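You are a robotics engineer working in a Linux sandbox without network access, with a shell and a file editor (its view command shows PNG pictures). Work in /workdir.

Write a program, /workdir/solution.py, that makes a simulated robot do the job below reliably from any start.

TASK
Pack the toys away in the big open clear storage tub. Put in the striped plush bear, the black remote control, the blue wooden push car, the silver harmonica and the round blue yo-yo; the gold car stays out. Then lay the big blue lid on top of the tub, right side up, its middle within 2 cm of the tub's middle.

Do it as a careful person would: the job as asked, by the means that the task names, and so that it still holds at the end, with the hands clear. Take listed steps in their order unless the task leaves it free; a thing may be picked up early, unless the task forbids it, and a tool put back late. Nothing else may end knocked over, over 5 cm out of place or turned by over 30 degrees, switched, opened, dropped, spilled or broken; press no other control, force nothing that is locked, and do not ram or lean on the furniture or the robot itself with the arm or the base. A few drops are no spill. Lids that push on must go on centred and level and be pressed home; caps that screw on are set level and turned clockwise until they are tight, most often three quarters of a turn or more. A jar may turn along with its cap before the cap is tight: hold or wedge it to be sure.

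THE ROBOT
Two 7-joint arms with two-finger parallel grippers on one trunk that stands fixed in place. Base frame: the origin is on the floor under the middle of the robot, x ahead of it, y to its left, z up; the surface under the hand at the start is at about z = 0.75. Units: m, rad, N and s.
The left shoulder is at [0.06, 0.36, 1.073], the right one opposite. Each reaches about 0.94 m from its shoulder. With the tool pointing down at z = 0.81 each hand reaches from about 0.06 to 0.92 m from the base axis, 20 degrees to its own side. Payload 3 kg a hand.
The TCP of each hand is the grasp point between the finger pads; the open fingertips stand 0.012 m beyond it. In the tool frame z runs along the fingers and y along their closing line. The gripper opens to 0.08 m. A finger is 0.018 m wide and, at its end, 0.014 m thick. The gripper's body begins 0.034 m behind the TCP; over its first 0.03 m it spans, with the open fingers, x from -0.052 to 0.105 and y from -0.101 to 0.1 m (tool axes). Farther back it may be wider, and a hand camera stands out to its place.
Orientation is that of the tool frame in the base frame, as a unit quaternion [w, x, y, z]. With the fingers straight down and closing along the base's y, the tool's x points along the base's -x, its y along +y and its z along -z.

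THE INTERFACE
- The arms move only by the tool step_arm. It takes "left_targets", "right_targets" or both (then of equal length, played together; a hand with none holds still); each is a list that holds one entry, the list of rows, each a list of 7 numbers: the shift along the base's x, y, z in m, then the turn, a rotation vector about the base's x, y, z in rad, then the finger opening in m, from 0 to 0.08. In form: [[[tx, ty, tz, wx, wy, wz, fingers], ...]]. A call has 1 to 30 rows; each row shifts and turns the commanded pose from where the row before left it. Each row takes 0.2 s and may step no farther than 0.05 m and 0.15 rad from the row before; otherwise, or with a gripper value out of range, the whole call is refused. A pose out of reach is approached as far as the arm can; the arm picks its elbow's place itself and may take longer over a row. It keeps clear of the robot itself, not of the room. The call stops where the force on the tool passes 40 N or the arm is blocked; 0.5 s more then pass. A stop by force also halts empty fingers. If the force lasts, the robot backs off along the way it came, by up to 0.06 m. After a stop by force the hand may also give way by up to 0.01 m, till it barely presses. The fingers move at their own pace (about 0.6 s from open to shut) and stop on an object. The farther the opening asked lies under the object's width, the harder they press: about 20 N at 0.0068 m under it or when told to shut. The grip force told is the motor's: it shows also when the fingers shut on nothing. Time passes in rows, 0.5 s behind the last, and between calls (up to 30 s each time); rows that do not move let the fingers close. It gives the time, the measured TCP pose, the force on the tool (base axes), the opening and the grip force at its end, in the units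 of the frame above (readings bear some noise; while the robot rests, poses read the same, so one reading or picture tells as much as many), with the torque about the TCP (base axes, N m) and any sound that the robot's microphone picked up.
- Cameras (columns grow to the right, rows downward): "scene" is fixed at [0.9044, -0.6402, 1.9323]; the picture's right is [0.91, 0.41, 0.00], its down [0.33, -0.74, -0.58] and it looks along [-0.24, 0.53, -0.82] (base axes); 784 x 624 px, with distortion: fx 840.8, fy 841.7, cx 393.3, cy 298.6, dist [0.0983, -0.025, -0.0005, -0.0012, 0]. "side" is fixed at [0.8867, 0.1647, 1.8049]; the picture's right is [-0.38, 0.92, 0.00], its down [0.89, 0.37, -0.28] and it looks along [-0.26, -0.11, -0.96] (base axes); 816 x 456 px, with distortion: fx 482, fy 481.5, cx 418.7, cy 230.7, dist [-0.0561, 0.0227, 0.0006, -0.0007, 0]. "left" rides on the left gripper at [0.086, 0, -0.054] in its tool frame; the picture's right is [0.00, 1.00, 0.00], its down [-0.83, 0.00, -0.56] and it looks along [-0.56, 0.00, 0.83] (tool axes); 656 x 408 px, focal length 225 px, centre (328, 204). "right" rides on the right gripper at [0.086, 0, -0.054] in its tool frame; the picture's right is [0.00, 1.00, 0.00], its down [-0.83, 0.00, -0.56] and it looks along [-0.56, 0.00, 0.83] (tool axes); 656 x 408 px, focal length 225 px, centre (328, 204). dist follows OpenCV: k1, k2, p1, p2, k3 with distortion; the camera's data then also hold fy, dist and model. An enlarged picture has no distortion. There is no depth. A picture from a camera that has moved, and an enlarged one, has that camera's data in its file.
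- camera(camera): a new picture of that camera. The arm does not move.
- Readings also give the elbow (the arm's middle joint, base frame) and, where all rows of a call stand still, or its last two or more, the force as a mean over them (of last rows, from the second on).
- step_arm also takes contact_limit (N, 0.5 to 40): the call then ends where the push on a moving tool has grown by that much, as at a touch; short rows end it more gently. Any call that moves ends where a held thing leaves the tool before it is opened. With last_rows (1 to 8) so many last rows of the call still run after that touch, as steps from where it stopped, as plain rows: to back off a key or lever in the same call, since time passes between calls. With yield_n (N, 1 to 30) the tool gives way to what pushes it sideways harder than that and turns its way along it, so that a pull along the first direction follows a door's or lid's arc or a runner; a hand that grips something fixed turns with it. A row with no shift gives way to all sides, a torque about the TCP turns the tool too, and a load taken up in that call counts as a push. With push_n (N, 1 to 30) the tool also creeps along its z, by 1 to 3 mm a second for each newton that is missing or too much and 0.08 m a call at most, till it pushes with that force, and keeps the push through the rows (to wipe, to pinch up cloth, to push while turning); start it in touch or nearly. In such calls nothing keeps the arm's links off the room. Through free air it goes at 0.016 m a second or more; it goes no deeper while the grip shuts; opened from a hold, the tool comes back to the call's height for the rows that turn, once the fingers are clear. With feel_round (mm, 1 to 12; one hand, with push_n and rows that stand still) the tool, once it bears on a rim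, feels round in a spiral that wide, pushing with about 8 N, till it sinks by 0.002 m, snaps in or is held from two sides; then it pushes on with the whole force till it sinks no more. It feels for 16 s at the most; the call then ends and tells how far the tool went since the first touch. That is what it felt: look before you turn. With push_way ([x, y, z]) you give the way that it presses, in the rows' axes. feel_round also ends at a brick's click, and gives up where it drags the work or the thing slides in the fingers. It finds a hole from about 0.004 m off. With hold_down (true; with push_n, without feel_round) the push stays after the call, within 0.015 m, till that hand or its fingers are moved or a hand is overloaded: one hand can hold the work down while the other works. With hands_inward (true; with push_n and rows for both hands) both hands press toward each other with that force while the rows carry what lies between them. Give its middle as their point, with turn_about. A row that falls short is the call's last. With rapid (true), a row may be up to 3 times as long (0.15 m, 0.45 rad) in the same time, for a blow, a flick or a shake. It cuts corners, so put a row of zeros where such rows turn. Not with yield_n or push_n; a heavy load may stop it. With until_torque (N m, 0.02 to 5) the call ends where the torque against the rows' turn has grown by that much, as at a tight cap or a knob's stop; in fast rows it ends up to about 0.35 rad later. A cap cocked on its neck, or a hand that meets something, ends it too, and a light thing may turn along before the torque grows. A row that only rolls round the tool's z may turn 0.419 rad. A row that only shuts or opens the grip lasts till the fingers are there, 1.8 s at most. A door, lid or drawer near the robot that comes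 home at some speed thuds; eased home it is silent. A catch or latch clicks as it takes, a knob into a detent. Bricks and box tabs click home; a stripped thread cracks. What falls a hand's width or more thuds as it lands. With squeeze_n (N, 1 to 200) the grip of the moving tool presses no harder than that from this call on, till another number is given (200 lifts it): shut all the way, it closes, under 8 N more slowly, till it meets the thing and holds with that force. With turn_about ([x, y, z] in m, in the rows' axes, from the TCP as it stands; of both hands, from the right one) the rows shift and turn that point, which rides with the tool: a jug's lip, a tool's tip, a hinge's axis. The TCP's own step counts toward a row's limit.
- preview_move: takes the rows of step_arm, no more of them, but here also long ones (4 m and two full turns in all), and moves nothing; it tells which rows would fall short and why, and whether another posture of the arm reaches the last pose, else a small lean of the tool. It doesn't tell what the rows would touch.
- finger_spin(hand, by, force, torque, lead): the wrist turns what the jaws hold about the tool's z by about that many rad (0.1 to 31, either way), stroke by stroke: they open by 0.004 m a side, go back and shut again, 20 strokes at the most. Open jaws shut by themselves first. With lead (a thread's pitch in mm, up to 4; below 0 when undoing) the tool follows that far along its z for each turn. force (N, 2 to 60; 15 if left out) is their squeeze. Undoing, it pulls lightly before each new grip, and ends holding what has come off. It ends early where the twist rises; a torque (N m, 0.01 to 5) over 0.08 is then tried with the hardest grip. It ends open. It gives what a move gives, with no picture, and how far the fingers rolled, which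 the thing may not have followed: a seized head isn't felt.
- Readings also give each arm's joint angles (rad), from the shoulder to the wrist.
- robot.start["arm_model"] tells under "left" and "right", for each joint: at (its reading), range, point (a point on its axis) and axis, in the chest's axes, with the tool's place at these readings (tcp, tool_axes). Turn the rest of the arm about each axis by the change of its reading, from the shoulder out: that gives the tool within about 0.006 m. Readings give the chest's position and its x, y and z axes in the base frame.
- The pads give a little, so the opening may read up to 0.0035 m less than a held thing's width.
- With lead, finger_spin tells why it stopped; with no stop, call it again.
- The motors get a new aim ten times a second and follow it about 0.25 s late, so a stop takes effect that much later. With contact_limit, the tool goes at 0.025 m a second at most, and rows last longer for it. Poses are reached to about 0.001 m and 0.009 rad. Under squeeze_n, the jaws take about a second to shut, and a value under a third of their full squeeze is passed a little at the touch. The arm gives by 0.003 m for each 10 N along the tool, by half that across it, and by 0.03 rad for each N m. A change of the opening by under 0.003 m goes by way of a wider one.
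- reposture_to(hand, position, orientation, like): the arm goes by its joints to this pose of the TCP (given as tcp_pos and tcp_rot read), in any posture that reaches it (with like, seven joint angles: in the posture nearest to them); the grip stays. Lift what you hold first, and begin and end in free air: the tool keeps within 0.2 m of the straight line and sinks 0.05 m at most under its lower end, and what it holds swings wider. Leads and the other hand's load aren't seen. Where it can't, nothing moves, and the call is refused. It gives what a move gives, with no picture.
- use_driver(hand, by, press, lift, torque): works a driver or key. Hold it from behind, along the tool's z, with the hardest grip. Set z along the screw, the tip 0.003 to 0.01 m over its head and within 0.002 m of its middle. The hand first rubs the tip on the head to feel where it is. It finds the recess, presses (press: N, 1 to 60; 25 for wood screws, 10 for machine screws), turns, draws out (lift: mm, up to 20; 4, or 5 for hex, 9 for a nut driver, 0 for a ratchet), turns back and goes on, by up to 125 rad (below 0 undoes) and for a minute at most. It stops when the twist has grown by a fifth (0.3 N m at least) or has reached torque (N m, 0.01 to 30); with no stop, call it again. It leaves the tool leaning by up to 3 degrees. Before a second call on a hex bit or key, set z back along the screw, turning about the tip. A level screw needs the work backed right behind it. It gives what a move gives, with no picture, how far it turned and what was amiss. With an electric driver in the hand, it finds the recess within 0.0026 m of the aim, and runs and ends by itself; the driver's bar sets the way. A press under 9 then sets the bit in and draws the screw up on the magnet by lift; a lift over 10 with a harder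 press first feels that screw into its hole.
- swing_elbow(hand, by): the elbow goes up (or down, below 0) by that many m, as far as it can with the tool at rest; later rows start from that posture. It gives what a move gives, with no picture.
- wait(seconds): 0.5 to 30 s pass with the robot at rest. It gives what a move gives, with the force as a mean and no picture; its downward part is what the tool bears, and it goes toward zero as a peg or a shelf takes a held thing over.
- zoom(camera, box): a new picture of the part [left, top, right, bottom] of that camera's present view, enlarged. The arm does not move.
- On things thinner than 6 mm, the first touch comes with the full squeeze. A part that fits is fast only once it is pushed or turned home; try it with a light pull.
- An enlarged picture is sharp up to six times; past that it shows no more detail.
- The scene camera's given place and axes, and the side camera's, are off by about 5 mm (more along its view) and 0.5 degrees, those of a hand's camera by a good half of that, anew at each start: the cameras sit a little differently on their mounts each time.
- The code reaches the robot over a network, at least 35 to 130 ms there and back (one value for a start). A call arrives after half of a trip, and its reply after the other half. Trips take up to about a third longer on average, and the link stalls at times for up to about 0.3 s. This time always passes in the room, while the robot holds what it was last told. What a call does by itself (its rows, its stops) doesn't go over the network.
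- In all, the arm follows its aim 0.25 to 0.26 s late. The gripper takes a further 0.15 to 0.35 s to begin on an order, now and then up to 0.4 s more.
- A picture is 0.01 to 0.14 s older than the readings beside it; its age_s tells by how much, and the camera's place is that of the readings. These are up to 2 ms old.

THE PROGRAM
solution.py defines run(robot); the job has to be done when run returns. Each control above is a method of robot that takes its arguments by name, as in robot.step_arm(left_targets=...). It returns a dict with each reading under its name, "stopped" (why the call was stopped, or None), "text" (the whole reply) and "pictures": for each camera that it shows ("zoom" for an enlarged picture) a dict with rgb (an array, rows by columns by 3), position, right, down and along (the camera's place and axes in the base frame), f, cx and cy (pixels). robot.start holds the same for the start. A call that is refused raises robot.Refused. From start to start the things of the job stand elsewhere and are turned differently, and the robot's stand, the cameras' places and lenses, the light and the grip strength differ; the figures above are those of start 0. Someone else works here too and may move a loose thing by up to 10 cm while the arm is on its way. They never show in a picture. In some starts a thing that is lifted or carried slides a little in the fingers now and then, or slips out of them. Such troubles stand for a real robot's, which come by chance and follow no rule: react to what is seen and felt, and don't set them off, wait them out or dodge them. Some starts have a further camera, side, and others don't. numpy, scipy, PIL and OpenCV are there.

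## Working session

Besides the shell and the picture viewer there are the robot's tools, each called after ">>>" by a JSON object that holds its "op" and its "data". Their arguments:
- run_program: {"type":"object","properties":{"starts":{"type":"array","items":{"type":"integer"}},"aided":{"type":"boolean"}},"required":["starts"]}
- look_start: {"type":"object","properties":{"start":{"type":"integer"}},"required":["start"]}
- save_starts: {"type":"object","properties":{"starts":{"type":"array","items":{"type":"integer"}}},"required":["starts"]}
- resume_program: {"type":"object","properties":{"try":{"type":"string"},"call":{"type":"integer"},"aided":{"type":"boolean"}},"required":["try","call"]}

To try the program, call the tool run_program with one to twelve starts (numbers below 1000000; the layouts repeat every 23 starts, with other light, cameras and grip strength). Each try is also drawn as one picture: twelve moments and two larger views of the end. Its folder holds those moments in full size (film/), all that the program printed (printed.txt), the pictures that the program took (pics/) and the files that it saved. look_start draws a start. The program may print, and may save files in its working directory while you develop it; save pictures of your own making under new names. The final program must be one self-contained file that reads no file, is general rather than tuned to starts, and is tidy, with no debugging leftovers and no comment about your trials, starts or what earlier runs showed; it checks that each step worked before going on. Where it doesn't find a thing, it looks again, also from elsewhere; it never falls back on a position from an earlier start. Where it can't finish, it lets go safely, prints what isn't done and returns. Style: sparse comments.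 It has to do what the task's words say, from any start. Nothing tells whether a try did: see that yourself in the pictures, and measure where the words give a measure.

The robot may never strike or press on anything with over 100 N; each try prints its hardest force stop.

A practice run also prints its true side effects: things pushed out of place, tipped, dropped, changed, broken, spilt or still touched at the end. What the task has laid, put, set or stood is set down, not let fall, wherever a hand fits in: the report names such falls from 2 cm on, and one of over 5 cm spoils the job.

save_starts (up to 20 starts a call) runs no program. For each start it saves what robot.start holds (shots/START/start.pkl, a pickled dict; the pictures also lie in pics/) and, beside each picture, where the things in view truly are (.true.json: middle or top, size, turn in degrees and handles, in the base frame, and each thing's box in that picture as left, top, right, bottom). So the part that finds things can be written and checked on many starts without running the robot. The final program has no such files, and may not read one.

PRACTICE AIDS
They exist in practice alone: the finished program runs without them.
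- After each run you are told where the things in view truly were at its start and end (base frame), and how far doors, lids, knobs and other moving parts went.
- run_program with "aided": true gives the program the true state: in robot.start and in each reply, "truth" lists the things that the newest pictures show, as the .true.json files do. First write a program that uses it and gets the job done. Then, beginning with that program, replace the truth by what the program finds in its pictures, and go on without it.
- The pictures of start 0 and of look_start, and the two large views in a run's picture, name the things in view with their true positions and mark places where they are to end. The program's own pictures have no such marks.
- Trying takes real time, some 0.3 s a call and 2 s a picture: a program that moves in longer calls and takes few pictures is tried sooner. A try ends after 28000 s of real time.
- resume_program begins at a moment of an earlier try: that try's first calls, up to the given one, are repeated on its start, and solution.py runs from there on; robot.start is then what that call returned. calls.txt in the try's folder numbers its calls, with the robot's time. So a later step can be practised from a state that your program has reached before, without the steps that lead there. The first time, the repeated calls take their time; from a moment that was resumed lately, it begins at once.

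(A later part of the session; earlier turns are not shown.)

>>> {"op": "run_program", "data": {"starts": [323,324,325,326,327,328,329,330,331,332,333,334]}}

```text
start 323: the program ran to its end; ended at 420 s after 179 calls; force stops 0; side effects: none; picture: runs/045_start323/film.png
truly, at the start (base frame, m): striped plush bear middle [0.607, -0.129, 0.78]; clear storage tub middle [0.524, 0.132, 0.804], turned -168.0 degrees; blue wooden push car middle [0.939, 0.319, 0.785], turned -37.0 degrees; black remote control middle [0.816, -0.159, 0.765], turned -94.0 degrees; yo-yo middle [0.902, 0.171, 0.768], turned -148.0 degrees; harmonica middle [0.723, 0.02, 0.76], turned 86.0 degrees; blue tub lid middle [0.378, -0.19, 0.757], turned -90.0 degrees; battery middle [0.61, 0.385, 0.761], turned 3.0 degrees; left car door middle [0.728, -0.398, 0.779], turned to 0.0 degrees (shut 0.0, open 60.0); rear axle middle [0.671, -0.432, 0.765], turned to -0.0 degrees (shut 0.0, open 360.0); battery middle [0.61, 0.42, 0.761], turned 0.0 degrees; gold toy car middle [0.723, -0.431, 0.781], turned -89.0 degrees; white battery tray middle [0.61, 0.42, 0.757], turned -90.0 degrees; battery middle [0.61, 0.455, 0.761], turned -3.0 degrees; left front wheel middle [0.775, -0.394, 0.765], turned to 0.0 degrees (shut 0.0, open 360.0); black reverse key middle [0.802, -0.156, 0.766], slid to -0.0 (shut 0.0, open 0.002)
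truly, at the end (base frame, m): striped plush bear middle [0.459, 0.114, 0.785]; clear storage tub middle [0.524, 0.133, 0.804], turned -168.0 degrees; blue wooden push car middle [0.581, 0.154, 0.789], turned 105.0 degrees; black remote control middle [0.519, 0.164, 0.769], turned -77.0 degrees; yo-yo middle [0.536, 0.075, 0.772], turned 168.0 degrees; harmonica middle [0.517, 0.167, 0.795], turned 102.0 degrees; blue tub lid middle [0.524, 0.133, 0.857], turned -78.0 degrees; sponge middle [0.6, 0.595, 0.766]; plastic cup middle [0.725, 0.62, 0.8], turned -90.0 degrees; battery middle [0.61, 0.455, 0.761], turned -3.0 degrees; battery middle [0.61, 0.42, 0.761], turned 0.0 degrees; white battery tray middle [0.61, 0.42, 0.757], turned -90.0 degrees; small steel screwdriver middle [0.698, -0.535, 0.754], turned -149.0 degrees; rear axle middle [0.671, -0.432, 0.765], turned to -0.0 degrees (shut 0.0, open 360.0); right car door middle [0.729, -0.465, 0.779], turned to 0.0 degrees (shut 0.0, open 60.0); battery middle [0.61, 0.385, 0.761], turned 3.0 degrees
truly, parts that move: left car door turns from 0 (shut) to 60 (open) degrees: 0 at the start, 0 to 0 on the way, 0 at the end; rear axle turns from 0 (shut) to 360 (open) degrees: -0 at the start, -0 to -0 on the way, -0 at the end; left front wheel turns from 0 (shut) to 360 (open) degrees: 0 at the start, 0 to 0 on the way, 0 at the end; black reverse key slides from 0 (shut) to 2 (open) mm: -0 at the start, -0 to -0 on the way, -0 at the end; kitchen scale tare button slides from 0 (shut) to 2 (open) mm: -0 at the start, -0 to -0 on the way, -0 at the end; right car door turns from 0 (shut) to 60 (open) degrees: 0 at the start, 0 to 0 on the way, 0 at the end; orange forward key slides from 0 (shut) to 2 (open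) mm: -0 at the start, -0 to -0 on the way, -0 at the end; surface spray bottle trigger turns from 0 (shut) to 20 (open) degrees: -0 at the start, -0 to -0 on the way, -0 at the end

start 324: the program ran to its end; ended at 437 s after 184 calls; force stops 0; side effects: none; picture: runs/045_start324/film.png
truly, at the start (base frame, m): striped plush bear middle [0.601, -0.147, 0.78]; clear storage tub middle [0.49, 0.112, 0.804], turned -90.0 degrees; blue wooden push car middle [0.583, 0.287, 0.785], turned 173.0 degrees; black remote control middle [0.696, -0.261, 0.765], turned 154.0 degrees; yo-yo middle [0.67, 0.163, 0.768], turned -131.0 degrees; harmonica middle [0.679, 0.059, 0.76], turned -82.0 degrees; blue tub lid middle [0.37, -0.208, 0.757], turned -90.0 degrees; black reverse key middle [0.704, -0.249, 0.766], slid to -0.0 (shut 0.0, open 0.002); orange forward key middle [0.732, -0.261, 0.767], slid to -0.0 (shut 0.0, open 0.002); front push car wheels middle [0.545, 0.292, 0.766], turned to 0.0 degrees (shut 0.0, open 360.0); rear push car wheels middle [0.621, 0.282, 0.766], turned to 0.0 degrees (shut 0.0, open 360.0); left car door middle [0.72, -0.416, 0.779], turned to 0.0 degrees (shut 0.0, open 60.0); rear axle middle [0.663, -0.45, 0.765], turned to -0.0 degrees (shut 0.0, open 360.0); gold toy car middle [0.715, -0.449, 0.781], turned -89.0 degrees
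truly, at the end (base frame, m): striped plush bear middle [0.423, 0.106, 0.786]; clear storage tub middle [0.49, 0.112, 0.804], turned -90.0 degrees; blue wooden push car middle [0.544, 0.125, 0.789], turned -89.0 degrees; black remote control middle [0.492, 0.146, 0.769], turned -89.0 degrees; yo-yo middle [0.495, 0.041, 0.772], turned -43.0 degrees; harmonica middle [0.488, 0.147, 0.795], turned -93.0 degrees; blue tub lid middle [0.489, 0.117, 0.865], turned -90.0 degrees; sponge middle [0.55, 0.645, 0.766]; plastic cup middle [0.675, 0.67, 0.8], turned -90.0 degrees; battery middle [0.56, 0.505, 0.761], turned -3.0 degrees; battery middle [0.56, 0.47, 0.761], turned 0.0 degrees; white battery tray middle [0.56, 0.47, 0.757], turned -90.0 degrees; battery middle [0.56, 0.435, 0.761], turned 3.0 degrees; surface spray bottle trigger middle [0.844, 0.67, 0.93], turned to -0.0 degrees (shut 0.0, open 20.0); rear axle middle [0.663, -0.45, 0.765], turned to -0.0 degrees (shut 0.0, open 360.0); small steel screwdriver middle [0.69, -0.553, 0.754], turned -149.0 degrees
truly, parts that move: black reverse key slides from 0 (shut) to 2 (open) mm: -0 at the start, -0 to -0 on the way, -0 at the end; orange forward key slides from 0 (shut) to 2 (open) mm: -0 at the start, -0 to -0 on the way, -0 at the end; front push car wheels turns from 0 (shut) to 360 (open) degrees: 0 at the start, 0 to 41.3 on the way, 41.2 at the end; rear push car wheels turns from 0 (shut) to 360 (open) degrees: 0 at the start, 0 to 10 on the way, 10 at the end; left car door turns from 0 (shut) to 60 (open) degrees: 0 at the start, 0 to 0 on the way, 0 at the end; rear axle turns from 0 (shut) to 360 (open) degrees: -0 at the start, -0 to -0 on the way, -0 at the end; clear pencil case lid turns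 from 0 (shut) to 110 (open) degrees: 134.7 at the start, 134.7 to 134.7 on the way, 134.7 at the end; left front wheel turns from 0 (shut) to 360 (open) degrees: 0 at the start, 0 to 0 on the way, 0 at the end

start 325: the program ran to its end; ended at 579 s after 253 calls; force stops 0; side effects: none; picture: runs/045_start325/film.png
truly, at the start (base frame, m): striped plush bear middle [0.715, -0.239, 0.78]; clear storage tub middle [0.567, 0.218, 0.804], turned -142.0 degrees; blue wooden push car middle [0.864, 0.319, 0.785], turned -51.0 degrees; black remote control middle [0.725, -0.071, 0.765], turned 92.0 degrees; yo-yo middle [0.88, 0.033, 0.768], turned 162.0 degrees; harmonica middle [0.837, -0.095, 0.76], turned -87.0 degrees; blue tub lid middle [0.42, -0.184, 0.757], turned -90.0 degrees; left car door middle [0.77, -0.391, 0.779], turned to 0.0 degrees (shut 0.0, open 60.0); rear axle middle [0.713, -0.425, 0.765], turned to -0.0 degrees (shut 0.0, open 360.0); gold toy car middle [0.765, -0.424, 0.781], turned -89.0 degrees; left front wheel middle [0.817, -0.387, 0.765], turned to 0.0 degrees (shut 0.0, open 360.0); right car door middle [0.771, -0.458, 0.779], turned to 0.0 degrees (shut 0.0, open 60.0); right front wheel middle [0.819, -0.46, 0.765], turned to 0.0 degrees (shut 0.0, open 360.0)
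truly, at the end (base frame, m): striped plush bear middle [0.595, 0.179, 0.784]; clear storage tub middle [0.565, 0.223, 0.804], turned -142.0 degrees; blue wooden push car middle [0.534, 0.271, 0.789], turned 39.0 degrees; black remote control middle [0.588, 0.252, 0.769], turned -141.0 degrees; yo-yo middle [0.512, 0.179, 0.772], turned 43.0 degrees; harmonica middle [0.591, 0.25, 0.795], turned -143.0 degrees; blue tub lid middle [0.565, 0.223, 0.857], turned -50.0 degrees; sponge middle [0.6, 0.645, 0.766]; battery middle [0.61, 0.505, 0.761], turned -3.0 degrees; battery middle [0.61, 0.47, 0.761], turned 0.0 degrees; plastic cup middle [0.725, 0.67, 0.8], turned -90.0 degrees; white battery tray middle [0.61, 0.47, 0.757], turned -90.0 degrees; battery middle [0.61, 0.435, 0.761], turned 3.0 degrees; rear axle middle [0.713, -0.425, 0.765], turned to -0.0 degrees (shut 0.0, open 360.0); surface spray bottle trigger middle [0.894, 0.67, 0.93], turned to -0.0 degrees (shut 0.0, open 20.0); small steel screwdriver middle [0.741, -0.529, 0.754], turned -149.0 degrees
truly, parts that move: left car door turns from 0 (shut) to 60 (open) degrees: 0 at the start, 0 to 0 on the way, 0 at the end; rear axle turns from 0 (shut) to 360 (open) degrees: -0 at the start, -0 to -0 on the way, -0 at the end; left front wheel turns from 0 (shut) to 360 (open) degrees: 0 at the start, 0 to 0 on the way, 0 at the end; right car door turns from 0 (shut) to 60 (open) degrees: 0 at the start, 0 to 0 on the way, 0 at the end; right front wheel turns from 0 (shut) to 360 (open) degrees: 0 at the start, 0 to 0 on the way, 0 at the end; rear push car wheels turns from 0 (shut) to 360 (open) degrees: 0 at the start, -10.2 to 24.8 on the way, 24.8 at the end; front push car wheels turns from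 0 (shut) to 360 (open) degrees: 0 at the start, -2.7 to 54.9 on the way, 54.9 at the end; clear pencil case lid turns from 0 (shut) to 110 (open) degrees: 134.7 at the start, 134.7 to 134.7 on the way, 134.7 at the end

start 326: the program ran to its end; ended at 462 s after 202 calls; force stops 0; side effects: none; picture: runs/045_start326/film.png
truly, at the start (base frame, m): striped plush bear middle [0.641, -0.208, 0.78]; clear storage tub middle [0.473, 0.134, 0.804], turned 76.0 degrees; blue wooden push car middle [0.737, 0.199, 0.785], turned 168.0 degrees; black remote control middle [0.858, -0.032, 0.765], turned -159.0 degrees; yo-yo middle [0.713, 0.036, 0.768], turned 165.0 degrees; harmonica middle [0.854, 0.082, 0.76], turned 149.0 degrees; blue tub lid middle [0.404, -0.19, 0.757], turned -90.0 degrees; battery middle [0.56, 0.385, 0.761], turned 3.0 degrees; battery middle [0.56, 0.42, 0.761], turned 0.0 degrees; front push car wheels middle [0.7, 0.207, 0.766], turned to 0.0 degrees (shut 0.0, open 360.0); white battery tray middle [0.56, 0.42, 0.757], turned -90.0 degrees; battery middle [0.56, 0.455, 0.761], turned -3.0 degrees; left car door middle [0.754, -0.398, 0.779], turned to 0.0 degrees (shut 0.0, open 60.0); kitchen scale tare button middle [0.729, 0.42, 0.769], slid to -0.0 (shut 0.0, open 0.002); gold toy car middle [0.749, -0.431, 0.781], turned -89.0 degrees; rear axle middle [0.697, -0.432, 0.765], turned to -0.0 degrees (shut 0.0, open 360.0)
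truly, at the end (base frame, m): striped plush bear middle [0.41, 0.152, 0.785]; clear storage tub middle [0.476, 0.133, 0.804], turned 76.0 degrees; blue wooden push car middle [0.527, 0.111, 0.789], turned -101.0 degrees; black remote control middle [0.468, 0.1, 0.769], turned 73.0 degrees; yo-yo middle [0.481, 0.205, 0.772], turned 59.0 degrees; harmonica middle [0.466, 0.097, 0.795], turned 74.0 degrees; blue tub lid middle [0.476, 0.134, 0.857], turned -105.0 degrees; sponge middle [0.55, 0.595, 0.766]; plastic cup middle [0.675, 0.62, 0.8], turned -90.0 degrees; battery middle [0.56, 0.455, 0.761], turned -3.0 degrees; surface spray bottle trigger middle [0.844, 0.62, 0.93], turned to -0.0 degrees (shut 0.0, open 20.0); battery middle [0.56, 0.42, 0.761], turned 0.0 degrees; white battery tray middle [0.56, 0.42, 0.757], turned -90.0 degrees; battery middle [0.56, 0.385, 0.761], turned 3.0 degrees; rear axle middle [0.697, -0.432, 0.765], turned to -0.0 degrees (shut 0.0, open 360.0); small steel screwdriver middle [0.724, -0.535, 0.754], turned -149.0 degrees
truly, parts that move: front push car wheels turns from 0 (shut) to 360 (open) degrees: 0 at the start, -14 to 0 on the way, -10.8 at the end; left car door turns from 0 (shut) to 60 (open) degrees: 0 at the start, 0 to 0 on the way, 0 at the end; kitchen scale tare button slides from 0 (shut) to 2 (open) mm: -0 at the start, -0 to -0 on the way, -0 at the end; rear axle turns from 0 (shut) to 360 (open) degrees: -0 at the start, -0 to -0 on the way, -0 at the end; rear push car wheels turns from 0 (shut) to 360 (open) degrees: 0 at the start, -7.6 to 0 on the way, -6.4 at the end; clear pencil case lid turns from 0 (shut) to 110 (open) degrees: 134.7 at the start, 134.7 to 134.7 on the way, 134.7 at the end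; left front wheel turns from 0 (shut) to 360 (open) degrees: 0 at the start, 0 to 0 on the way, 0 at the end; black reverse key slides from 0 (shut) to 2 (open) mm: -0 at the start, -0 to -0 on the way, -0 at the end

start 327: the program ran to its end; ended at 361 s after 159 calls; force stops 0; side effects: none; picture: runs/045_start327/film.png
truly, at the start (base frame, m): striped plush bear middle [0.647, -0.083, 0.78]; clear storage tub middle [0.513, 0.163, 0.804], turned -4.0 degrees; blue wooden push car middle [0.777, 0.265, 0.785], turned -119.0 degrees; black remote control middle [0.643, -0.251, 0.765], turned -85.0 degrees; yo-yo middle [0.774, 0.149, 0.768], turned 30.0 degrees; harmonica middle [0.83, 0.037, 0.76], turned -58.0 degrees; blue tub lid middle [0.414, -0.19, 0.757], turned -90.0 degrees; orange forward key middle [0.625, -0.22, 0.767], slid to -0.0 (shut 0.0, open 0.002); left car door middle [0.765, -0.398, 0.779], turned to 0.0 degrees (shut 0.0, open 60.0); rear axle middle [0.708, -0.432, 0.765], turned to -0.0 degrees (shut 0.0, open 360.0); battery middle [0.56, 0.385, 0.761], turned 3.0 degrees; gold toy car middle [0.76, -0.431, 0.781], turned -89.0 degrees; battery middle [0.56, 0.42, 0.761], turned 0.0 degrees; white battery tray middle [0.56, 0.42, 0.757], turned -90.0 degrees; right car door middle [0.766, -0.465, 0.779], turned to 0.0 degrees (shut 0.0, open 60.0); battery middle [0.56, 0.455, 0.761], turned -3.0 degrees
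truly, at the end (base frame, m): striped plush bear middle [0.445, 0.165, 0.786]; clear storage tub middle [0.512, 0.165, 0.804], turned -4.0 degrees; blue wooden push car middle [0.564, 0.172, 0.789], turned 86.0 degrees; black remote control middle [0.516, 0.194, 0.769], turned -94.0 degrees; yo-yo middle [0.509, 0.095, 0.772], turned -67.0 degrees; harmonica middle [0.512, 0.211, 0.795], turned 85.0 degrees; blue tub lid middle [0.512, 0.165, 0.857], turned -94.0 degrees; sponge middle [0.55, 0.595, 0.766]; plastic cup middle [0.675, 0.62, 0.8], turned -90.0 degrees; battery middle [0.56, 0.455, 0.761], turned -3.0 degrees; surface spray bottle trigger middle [0.844, 0.62, 0.93], turned to -0.0 degrees (shut 0.0, open 20.0); battery middle [0.56, 0.42, 0.761], turned 0.0 degrees; white battery tray middle [0.56, 0.42, 0.757], turned -90.0 degrees; battery middle [0.56, 0.385, 0.761], turned 3.0 degrees; rear axle middle [0.708, -0.432, 0.765], turned to -0.0 degrees (shut 0.0, open 360.0); small steel screwdriver middle [0.735, -0.535, 0.754], turned -149.0 degrees
truly, parts that move: orange forward key slides from 0 (shut) to 2 (open) mm: -0 at the start, -0 to -0 on the way, -0 at the end; left car door turns from 0 (shut) to 60 (open) degrees: 0 at the start, 0 to 0 on the way, 0 at the end; rear axle turns from 0 (shut) to 360 (open) degrees: -0 at the start, -0 to -0 on the way, -0 at the end; right car door turns from 0 (shut) to 60 (open) degrees: 0 at the start, 0 to 0 on the way, 0 at the end; front push car wheels turns from 0 (shut) to 360 (open) degrees: 0 at the start, 0 to 7.1 on the way, 2.5 at the end; kitchen scale tare button slides from 0 (shut) to 2 (open) mm: -0 at the start, -0 to -0 on the way, -0 at the end; black reverse key slides from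 0 (shut) to 2 (open) mm: -0 at the start, -0 to -0 on the way, -0 at the end; rear push car wheels turns from 0 (shut) to 360 (open) degrees: 0 at the start, -1.9 to 4.6 on the way, -1.8 at the end

start 328: the program ran to its end; ended at 435 s after 189 calls; force stops 0; side effects: none; picture: runs/045_start328/film.png
truly, at the start (base frame, m): striped plush bear middle [0.601, -0.128, 0.78]; clear storage tub middle [0.47, 0.224, 0.804], turned -83.0 degrees; blue wooden push car middle [0.718, 0.311, 0.785], turned 81.0 degrees; black remote control middle [0.74, -0.226, 0.765], turned 79.0 degrees; yo-yo middle [0.867, 0.026, 0.768], turned -90.0 degrees; harmonica middle [0.713, 0.006, 0.76], turned 92.0 degrees; blue tub lid middle [0.337, -0.14, 0.757], turned -90.0 degrees; left car door middle [0.687, -0.348, 0.779], turned to 0.0 degrees (shut 0.0, open 60.0); gold toy car middle [0.682, -0.381, 0.781], turned -89.0 degrees; rear axle middle [0.63, -0.382, 0.765], turned to -0.0 degrees (shut 0.0, open 360.0); rear push car wheels middle [0.712, 0.273, 0.766], turned to 0.0 degrees (shut 0.0, open 360.0); left front wheel middle [0.734, -0.344, 0.765], turned to 0.0 degrees (shut 0.0, open 360.0); right car door middle [0.688, -0.415, 0.779], turned to 0.0 degrees (shut 0.0, open 60.0); front push car wheels middle [0.724, 0.348, 0.766], turned to 0.0 degrees (shut 0.0, open 360.0); battery middle [0.56, 0.435, 0.761], turned 3.0 degrees; clear pencil case middle [0.867, -0.136, 0.76], turned -90.0 degrees
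truly, at the end (base frame, m): striped plush bear middle [0.409, 0.218, 0.784]; clear storage tub middle [0.472, 0.225, 0.804], turned -83.0 degrees; blue wooden push car middle [0.522, 0.237, 0.789], turned 97.0 degrees; black remote control middle [0.469, 0.245, 0.769], turned 96.0 degrees; yo-yo middle [0.482, 0.154, 0.772], turned 180.0 degrees; harmonica middle [0.47, 0.266, 0.795], turned 99.0 degrees; blue tub lid middle [0.472, 0.225, 0.857], turned -84.0 degrees; sponge middle [0.55, 0.645, 0.766]; plastic cup middle [0.675, 0.67, 0.8], turned -90.0 degrees; battery middle [0.56, 0.505, 0.761], turned -3.0 degrees; battery middle [0.56, 0.47, 0.761], turned 0.0 degrees; white battery tray middle [0.56, 0.47, 0.757], turned -90.0 degrees; battery middle [0.56, 0.435, 0.761], turned 3.0 degrees; surface spray bottle trigger middle [0.844, 0.67, 0.93], turned to -0.0 degrees (shut 0.0, open 20.0); small steel screwdriver middle [0.657, -0.485, 0.754], turned -149.0 degrees; right car door middle [0.688, -0.415, 0.779], turned to 0.0 degrees (shut 0.0, open 60.0)
truly, parts that move: left car door turns from 0 (shut) to 60 (open) degrees: 0 at the start, 0 to 0 on the way, 0 at the end; rear axle turns from 0 (shut) to 360 (open) degrees: -0 at the start, -0 to -0 on the way, -0 at the end; rear push car wheels turns from 0 (shut) to 360 (open) degrees: 0 at the start, -5.1 to 0 on the way, -5.1 at the end; left front wheel turns from 0 (shut) to 360 (open) degrees: 0 at the start, 0 to 0 on the way, 0 at the end; right car door turns from 0 (shut) to 60 (open) degrees: 0 at the start, 0 to 0 on the way, 0 at the end; front push car wheels turns from 0 (shut) to 360 (open) degrees: 0 at the start, -13.3 to 0 on the way, -13.3 at the end; clear pencil case lid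 turns from 0 (shut) to 110 (open) degrees: 134.7 at the start, 134.7 to 134.7 on the way, 134.7 at the end; kitchen scale tare button slides from 0 (shut) to 2 (open) mm: -0 at the start, -0 to -0 on the way, -0 at the end

start 329: the program ran to its end; ended at 398 s after 178 calls; force stops 0; side effects: none; picture: runs/045_start329/film.png
truly, at the start (base frame, m): striped plush bear middle [0.641, -0.214, 0.78]; clear storage tub middle [0.57, 0.151, 0.804], turned 86.0 degrees; blue wooden push car middle [0.742, 0.348, 0.785], turned -33.0 degrees; black remote control middle [0.771, -0.181, 0.765], turned -108.0 degrees; yo-yo middle [0.884, 0.127, 0.768], turned 110.0 degrees; harmonica middle [0.884, 0.028, 0.76], turned 141.0 degrees; blue tub lid middle [0.401, -0.14, 0.757], turned -90.0 degrees; rear push car wheels middle [0.71, 0.369, 0.766], turned to 0.0 degrees (shut 0.0, open 360.0); battery middle [0.56, 0.435, 0.761], turned 3.0 degrees; battery middle [0.56, 0.47, 0.761], turned 0.0 degrees; front push car wheels middle [0.774, 0.327, 0.766], turned to 0.0 degrees (shut 0.0, open 360.0); white battery tray middle [0.56, 0.47, 0.757], turned -90.0 degrees; kitchen scale tare button middle [0.729, 0.47, 0.769], slid to -0.0 (shut 0.0, open 0.002); black reverse key middle [0.758, -0.175, 0.766], slid to -0.0 (shut 0.0, open 0.002); battery middle [0.56, 0.505, 0.761], turned -3.0 degrees; orange forward key middle [0.766, -0.145, 0.767], slid to -0.0 (shut 0.0, open 0.002)
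truly, at the end (base frame, m): striped plush bear middle [0.578, 0.086, 0.784]; clear storage tub middle [0.57, 0.151, 0.804], turned 86.0 degrees; blue wooden push car middle [0.565, 0.2, 0.789], turned 175.0 degrees; black remote control middle [0.539, 0.158, 0.769], turned -4.0 degrees; yo-yo middle [0.636, 0.144, 0.772], turned 132.0 degrees; harmonica middle [0.523, 0.153, 0.795], turned 176.0 degrees; blue tub lid middle [0.569, 0.151, 0.857], turned -94.0 degrees; sponge middle [0.55, 0.645, 0.766]; plastic cup middle [0.675, 0.67, 0.8], turned -90.0 degrees; battery middle [0.56, 0.505, 0.761], turned -3.0 degrees; battery middle [0.56, 0.47, 0.761], turned 0.0 degrees; white battery tray middle [0.56, 0.47, 0.757], turned -90.0 degrees; battery middle [0.56, 0.435, 0.761], turned 3.0 degrees; surface spray bottle trigger middle [0.844, 0.67, 0.93], turned to -0.0 degrees (shut 0.0, open 20.0); kitchen scale tare button middle [0.729, 0.47, 0.769], slid to -0.0 (shut 0.0, open 0.002); small steel screwdriver middle [0.721, -0.485, 0.754], turned -149.0 degrees
truly, parts that move: rear push car wheels turns from 0 (shut) to 360 (open) degrees: 0 at the start, -7.5 to 0 on the way, -7.5 at the end; front push car wheels turns from 0 (shut) to 360 (open) degrees: 0 at the start, -3.3 to 0 on the way, -3.3 at the end; kitchen scale tare button slides from 0 (shut) to 2 (open) mm: -0 at the start, -0 to -0 on the way, -0 at the end; black reverse key slides from 0 (shut) to 2 (open) mm: -0 at the start, -0 to -0 on the way, -0 at the end; orange forward key slides from 0 (shut) to 2 (open) mm: -0 at the start, -0 to -0 on the way, -0 at the end; rear axle turns from 0 (shut) to 360 (open) degrees: -0 at the start, -0 to -0 on the way, -0 at the end; left car door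 turns from 0 (shut) to 60 (open) degrees: 0 at the start, 0 to 0 on the way, 0 at the end; right car door turns from 0 (shut) to 60 (open) degrees: 0 at the start, 0 to 0 on the way, 0 at the end

start 330: the program ran to its end; ended at 384 s after 169 calls; force stops 0; side effects: none; picture: runs/045_start330/film.png
truly, at the start (base frame, m): striped plush bear middle [0.591, -0.215, 0.78]; clear storage tub middle [0.49, 0.226, 0.804], turned -90.0 degrees; blue wooden push car middle [0.847, 0.36, 0.785], turned -32.0 degrees; black remote control middle [0.758, -0.196, 0.765], turned 4.0 degrees; yo-yo middle [0.862, 0.082, 0.768], turned 140.0 degrees; harmonica middle [0.678, 0.052, 0.76], turned 108.0 degrees; blue tub lid middle [0.37, -0.094, 0.757], turned -90.0 degrees; battery middle [0.56, 0.435, 0.761], turned 3.0 degrees; battery middle [0.56, 0.47, 0.761], turned 0.0 degrees; white battery tray middle [0.56, 0.47, 0.757], turned -90.0 degrees; battery middle [0.56, 0.505, 0.761], turned -3.0 degrees; kitchen scale tare button middle [0.729, 0.47, 0.769], slid to -0.0 (shut 0.0, open 0.002); rear push car wheels middle [0.815, 0.38, 0.766], turned to 0.0 degrees (shut 0.0, open 360.0); orange forward key middle [0.726, -0.214, 0.767], slid to -0.0 (shut 0.0, open 0.002); sponge middle [0.55, 0.645, 0.766]; left car door middle [0.72, -0.302, 0.779], turned to 0.0 degrees (shut 0.0, open 60.0)
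truly, at the end (base frame, m): striped plush bear middle [0.426, 0.226, 0.785]; clear storage tub middle [0.491, 0.226, 0.804], turned -90.0 degrees; blue wooden push car middle [0.547, 0.222, 0.789], turned -90.0 degrees; black remote control middle [0.492, 0.202, 0.769], turned 90.0 degrees; yo-yo middle [0.488, 0.293, 0.772], turned -112.0 degrees; harmonica middle [0.493, 0.192, 0.795], turned 89.0 degrees; blue tub lid middle [0.491, 0.226, 0.857], turned -90.0 degrees; sponge middle [0.55, 0.645, 0.766]; plastic cup middle [0.675, 0.67, 0.8], turned -90.0 degrees; battery middle [0.56, 0.505, 0.761], turned -3.0 degrees; battery middle [0.56, 0.47, 0.761], turned 0.0 degrees; white battery tray middle [0.56, 0.47, 0.757], turned -90.0 degrees; battery middle [0.56, 0.435, 0.761], turned 3.0 degrees; surface spray bottle trigger middle [0.844, 0.67, 0.93], turned to -0.0 degrees (shut 0.0, open 20.0); kitchen scale tare button middle [0.729, 0.47, 0.769], slid to -0.0 (shut 0.0, open 0.002); small steel screwdriver middle [0.691, -0.44, 0.754], turned -149.0 degrees
truly, parts that move: kitchen scale tare button slides from 0 (shut) to 2 (open) mm: -0 at the start, -0 to -0 on the way, -0 at the end; rear push car wheels turns from 0 (shut) to 360 (open) degrees: 0 at the start, -15.9 to 0 on the way, -10.4 at the end; orange forward key slides from 0 (shut) to 2 (open) mm: -0 at the start, -0 to -0 on the way, -0 at the end; left car door turns from 0 (shut) to 60 (open) degrees: 0 at the start, 0 to 0 on the way, 0 at the end; rear axle turns from 0 (shut) to 360 (open) degrees: -0 at the start, -0 to -0 on the way, -0 at the end; right car door turns from 0 (shut) to 60 (open) degrees: 0 at the start, 0 to 0 on the way, 0 at the end; left front wheel turns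 from 0 (shut) to 360 (open) degrees: 0 at the start, 0 to 0 on the way, 0 at the end; black reverse key slides from 0 (shut) to 2 (open) mm: -0 at the start, -0 to -0 on the way, -0 at the end

start 331: the program ran to its end; ended at 423 s after 179 calls; force stops 0; side effects: none; picture: runs/045_start331/film.png
truly, at the start (base frame, m): striped plush bear middle [0.675, -0.039, 0.78]; clear storage tub middle [0.453, 0.13, 0.804], turned -90.0 degrees; blue wooden push car middle [0.676, 0.138, 0.785], turned 18.0 degrees; black remote control middle [0.651, -0.29, 0.765], turned -177.0 degrees; yo-yo middle [0.791, 0.268, 0.768], turned -146.0 degrees; harmonica middle [0.835, 0.084, 0.76], turned -133.0 degrees; blue tub lid middle [0.333, -0.19, 0.757], turned -90.0 degrees; rear push car wheels middle [0.64, 0.126, 0.766], turned to -0.0 degrees (shut 0.0, open 360.0); battery middle [0.56, 0.385, 0.761], turned 3.0 degrees; front push car wheels middle [0.712, 0.15, 0.766], turned to -0.0 degrees (shut 0.0, open 360.0); black reverse key middle [0.652, -0.275, 0.766], slid to -0.0 (shut 0.0, open 0.002); battery middle [0.56, 0.42, 0.761], turned 0.0 degrees
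truly, at the end (base frame, m): striped plush bear middle [0.391, 0.124, 0.785]; clear storage tub middle [0.457, 0.131, 0.804], turned -90.0 degrees; blue wooden push car middle [0.516, 0.142, 0.789], turned 95.0 degrees; black remote control middle [0.459, 0.166, 0.769], turned -90.0 degrees; yo-yo middle [0.453, 0.059, 0.772], turned 104.0 degrees; harmonica middle [0.455, 0.173, 0.795], turned -89.0 degrees; blue tub lid middle [0.457, 0.13, 0.857], turned -91.0 degrees; sponge middle [0.55, 0.595, 0.766]; plastic cup middle [0.675, 0.62, 0.8], turned -90.0 degrees; battery middle [0.56, 0.455, 0.761], turned -3.0 degrees; surface spray bottle trigger middle [0.844, 0.62, 0.93], turned to -0.0 degrees (shut 0.0, open 20.0); small steel screwdriver middle [0.654, -0.535, 0.754], turned -149.0 degrees; right car door middle [0.685, -0.465, 0.779], turned to 0.0 degrees (shut 0.0, open 60.0); battery middle [0.56, 0.42, 0.761], turned 0.0 degrees; rear axle middle [0.627, -0.432, 0.765], turned to -0.0 degrees (shut 0.0, open 360.0); white battery tray middle [0.56, 0.42, 0.757], turned -90.0 degrees
truly, parts that move: rear push car wheels turns from 0 (shut) to 360 (open) degrees: -0 at the start, -21.8 to -0 on the way, -19.6 at the end; front push car wheels turns from 0 (shut) to 360 (open) degrees: -0 at the start, -5.6 to 2.6 on the way, 2.5 at the end; black reverse key slides from 0 (shut) to 2 (open) mm: -0 at the start, -0 to -0 on the way, -0 at the end; orange forward key slides from 0 (shut) to 2 (open) mm: -0 at the start, -0 to -0 on the way, -0 at the end; rear axle turns from 0 (shut) to 360 (open) degrees: -0 at the start, -0 to -0 on the way, -0 at the end; left car door turns from 0 (shut) to 60 (open) degrees: 0 at the start, 0 to 0 on the way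, 0 at the end; left front wheel turns from 0 (shut) to 360 (open) degrees: 0 at the start, 0 to 0 on the way, 0 at the end; clear pencil case lid turns from 0 (shut) to 110 (open) degrees: 134.7 at the start, 134.7 to 134.7 on the way, 134.7 at the end

start 332: the program ran to its end; ended at 447 s after 185 calls; force stops 0; side effects: none; picture: runs/045_start332/film.png
truly, at the start (base frame, m): striped plush bear middle [0.593, -0.158, 0.78]; clear storage tub middle [0.525, 0.224, 0.804], turned 124.0 degrees; blue wooden push car middle [0.932, 0.156, 0.785], turned 108.0 degrees; black remote control middle [0.805, -0.13, 0.765], turned -145.0 degrees; yo-yo middle [0.791, 0.248, 0.768], turned 71.0 degrees; harmonica middle [0.832, 0.085, 0.76], turned 45.0 degrees; blue tub lid middle [0.383, -0.14, 0.757], turned -90.0 degrees; left car door middle [0.733, -0.348, 0.779], turned to 0.0 degrees (shut 0.0, open 60.0); rear axle middle [0.676, -0.382, 0.765], turned to -0.0 degrees (shut 0.0, open 360.0); gold toy car middle [0.728, -0.381, 0.781], turned -89.0 degrees
truly, at the end (base frame, m): striped plush bear middle [0.481, 0.191, 0.784]; clear storage tub middle [0.528, 0.225, 0.804], turned 124.0 degrees; blue wooden push car middle [0.579, 0.252, 0.789], turned -57.0 degrees; black remote control middle [0.542, 0.205, 0.769], turned -57.0 degrees; yo-yo middle [0.484, 0.278, 0.772], turned 16.0 degrees; harmonica middle [0.553, 0.186, 0.795], turned -57.0 degrees; blue tub lid middle [0.528, 0.224, 0.857], turned -55.0 degrees; sponge middle [0.6, 0.645, 0.766]; battery middle [0.61, 0.505, 0.761], turned -3.0 degrees; battery middle [0.61, 0.47, 0.761], turned 0.0 degrees; plastic cup middle [0.725, 0.67, 0.8], turned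 -90.0 degrees; white battery tray middle [0.61, 0.47, 0.757], turned -90.0 degrees; battery middle [0.61, 0.435, 0.761], turned 3.0 degrees; small steel screwdriver middle [0.703, -0.485, 0.754], turned -149.0 degrees; surface spray bottle trigger middle [0.894, 0.67, 0.93], turned to -0.0 degrees (shut 0.0, open 20.0); right car door middle [0.734, -0.415, 0.779], turned to 0.0 degrees (shut 0.0, open 60.0)
truly, parts that move: left car door turns from 0 (shut) to 60 (open) degrees: 0 at the start, 0 to 0 on the way, 0 at the end; rear axle turns from 0 (shut) to 360 (open) degrees: -0 at the start, -0 to -0 on the way, -0 at the end; right car door turns from 0 (shut) to 60 (open) degrees: 0 at the start, 0 to 0 on the way, 0 at the end; left front wheel turns from 0 (shut) to 360 (open) degrees: 0 at the start, 0 to 0 on the way, 0 at the end; black reverse key slides from 0 (shut) to 2 (open) mm: -0 at the start, -0 to -0 on the way, -0 at the end; orange forward key slides from 0 (shut) to 2 (open) mm: -0 at the start, -0 to -0 on the way, -0 at the end; front push car wheels turns from 0 (shut) to 360 (open) degrees: 0 at the start, -17.6 to 0 on the way, -13.3 at the end; kitchen scale tare button slides from 0 (shut) to 2 (open) mm: -0 at the start, -0 to -0 on the way, -0 at the end

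start 333: the program ran to its end; ended at 480 s after 206 calls; force stops 0; side effects: none; picture: runs/045_start333/film.png
truly, at the start (base frame, m): striped plush bear middle [0.609, -0.372, 0.78]; clear storage tub middle [0.486, 0.017, 0.804], turned 16.0 degrees; blue wooden push car middle [0.621, 0.271, 0.785], turned -50.0 degrees; black remote control middle [0.737, -0.197, 0.765], turned 44.0 degrees; yo-yo middle [0.779, 0.081, 0.768], turned 19.0 degrees; harmonica middle [0.859, 0.01, 0.76], turned -6.0 degrees; blue tub lid middle [0.37, -0.275, 0.757], turned -90.0 degrees; rear push car wheels middle [0.596, 0.3, 0.766], turned to -0.0 degrees (shut 0.0, open 360.0); front push car wheels middle [0.646, 0.242, 0.766], turned to -0.0 degrees (shut 0.0, open 360.0); battery middle [0.56, 0.385, 0.761], turned 3.0 degrees; battery middle [0.56, 0.42, 0.761], turned 0.0 degrees; white battery tray middle [0.56, 0.42, 0.757], turned -90.0 degrees; rear axle middle [0.663, -0.516, 0.765], turned to -0.0 degrees (shut 0.0, open 360.0); left car door middle [0.72, -0.482, 0.779], turned to 0.0 degrees (shut 0.0, open 60.0); battery middle [0.56, 0.455, 0.761], turned -3.0 degrees; gold toy car middle [0.715, -0.515, 0.781], turned -89.0 degrees
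truly, at the end (base frame, m): striped plush bear middle [0.477, 0.081, 0.785]; clear storage tub middle [0.486, 0.014, 0.804], turned 16.0 degrees; blue wooden push car middle [0.508, -0.039, 0.789], turned 15.0 degrees; black remote control middle [0.51, 0.017, 0.769], turned -164.0 degrees; yo-yo middle [0.413, 0.02, 0.778], turned 33.0 degrees; harmonica middle [0.519, 0.02, 0.795], turned 16.0 degrees; blue tub lid middle [0.486, 0.014, 0.857], turned -73.0 degrees; sponge middle [0.55, 0.595, 0.766]; plastic cup middle [0.675, 0.62, 0.8], turned -90.0 degrees; battery middle [0.56, 0.455, 0.761], turned -3.0 degrees; rear axle middle [0.663, -0.516, 0.765], turned to -0.0 degrees (shut 0.0, open 360.0); surface spray bottle trigger middle [0.844, 0.62, 0.93], turned to -0.0 degrees (shut 0.0, open 20.0); right car door middle [0.721, -0.549, 0.779], turned to 0.0 degrees (shut 0.0, open 60.0); battery middle [0.56, 0.42, 0.761], turned 0.0 degrees; gold toy car middle [0.715, -0.515, 0.781], turned -89.0 degrees; white battery tray middle [0.56, 0.42, 0.757], turned -90.0 degrees
truly, parts that move: rear push car wheels turns from 0 (shut) to 360 (open) degrees: -0 at the start, -0 to 2.3 on the way, 0.7 at the end; front push car wheels turns from 0 (shut) to 360 (open) degrees: -0 at the start, -0 to 3 on the way, 3 at the end; rear axle turns from 0 (shut) to 360 (open) degrees: -0 at the start, -0 to -0 on the way, -0 at the end; left car door turns from 0 (shut) to 60 (open) degrees: 0 at the start, 0 to 0 on the way, 0 at the end; kitchen scale tare button slides from 0 (shut) to 2 (open) mm: -0 at the start, -0 to -0 on the way, -0 at the end; orange forward key slides from 0 (shut) to 2 (open) mm: -0 at the start, -0 to -0 on the way, -0 at the end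; clear pencil case lid turns from 0 (shut) to 110 (open) degrees: 134.7 at the start, 134.7 to 134.7 on the way, 134.7 at the end; right car door turns from 0 (shut) to 60 (open) degrees: 0 at the start, 0 to 0 on the way, 0 at the end

start 334: the program ran to its end; ended at 429 s after 180 calls; force stops 0; side effects: none; picture: runs/045_start334/film.png
truly, at the start (base frame, m): striped plush bear middle [0.666, -0.042, 0.78]; clear storage tub middle [0.565, 0.298, 0.804], turned -88.0 degrees; blue wooden push car middle [0.823, 0.409, 0.785], turned 92.0 degrees; black remote control middle [0.823, -0.047, 0.765], turned -55.0 degrees; yo-yo middle [0.803, 0.07, 0.768], turned 51.0 degrees; harmonica middle [0.731, 0.117, 0.76], turned -88.0 degrees; blue tub lid middle [0.42, -0.037, 0.757], turned -90.0 degrees; left car door middle [0.77, -0.244, 0.779], turned to 0.0 degrees (shut 0.0, open 60.0); orange forward key middle [0.791, -0.029, 0.767], slid to -0.0 (shut 0.0, open 0.002); rear axle middle [0.713, -0.279, 0.765], turned to -0.0 degrees (shut 0.0, open 360.0); gold toy car middle [0.765, -0.278, 0.781], turned -89.0 degrees; battery middle [0.61, 0.485, 0.761], turned 3.0 degrees; left front wheel middle [0.817, -0.241, 0.765], turned to 0.0 degrees (shut 0.0, open 360.0); right car door middle [0.771, -0.311, 0.779], turned to 0.0 degrees (shut 0.0, open 60.0); battery middle [0.61, 0.52, 0.761], turned 0.0 degrees; white battery tray middle [0.61, 0.52, 0.757], turned -90.0 degrees
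truly, at the end (base frame, m): striped plush bear middle [0.508, 0.31, 0.785]; clear storage tub middle [0.568, 0.3, 0.804], turned -88.0 degrees; blue wooden push car middle [0.624, 0.314, 0.789], turned -86.0 degrees; black remote control middle [0.568, 0.324, 0.769], turned 93.0 degrees; yo-yo middle [0.547, 0.229, 0.772], turned 140.0 degrees; harmonica middle [0.565, 0.35, 0.794], turned -88.0 degrees; blue tub lid middle [0.568, 0.3, 0.857], turned -88.0 degrees; battery middle [0.61, 0.555, 0.761], turned -3.0 degrees; sponge middle [0.6, 0.695, 0.766]; battery middle [0.61, 0.52, 0.761], turned 0.0 degrees; white battery tray middle [0.61, 0.52, 0.757], turned -90.0 degrees; battery middle [0.61, 0.485, 0.761], turned 3.0 degrees; plastic cup middle [0.725, 0.72, 0.8], turned -90.0 degrees; rear push car wheels middle [0.621, 0.352, 0.77], turned to 21.1 degrees (shut 0.0, open 360.0); kitchen scale tare button middle [0.779, 0.52, 0.769], slid to -0.0 (shut 0.0, open 0.002); pink plush flower middle [0.7, -0.85, 0.768]
truly, parts that move: left car door turns from 0 (shut) to 60 (open) degrees: 0 at the start, 0 to 0 on the way, 0 at the end; orange forward key slides from 0 (shut) to 2 (open) mm: -0 at the start, -0 to -0 on the way, -0 at the end; rear axle turns from 0 (shut) to 360 (open) degrees: -0 at the start, -0 to -0 on the way, -0 at the end; left front wheel turns from 0 (shut) to 360 (open) degrees: 0 at the start, 0 to 0 on the way, 0 at the end; right car door turns from 0 (shut) to 60 (open) degrees: 0 at the start, 0 to 0 on the way, 0 at the end; rear push car wheels turns from 0 (shut) to 360 (open) degrees: 0 at the start, -2.7 to 21.1 on the way, 21.1 at the end; right front wheel turns from 0 (shut) to 360 (open) degrees: 0 at the start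, 0 to 0 on the way, 0 at the end; black reverse key slides from 0 (shut) to 2 (open) mm: -0 at the start, -0 to -0 on the way, -0 at the end
```

```bash
cd /workdir; cat runs/045_*/printed.txt | wc -c
```

```text
0
```

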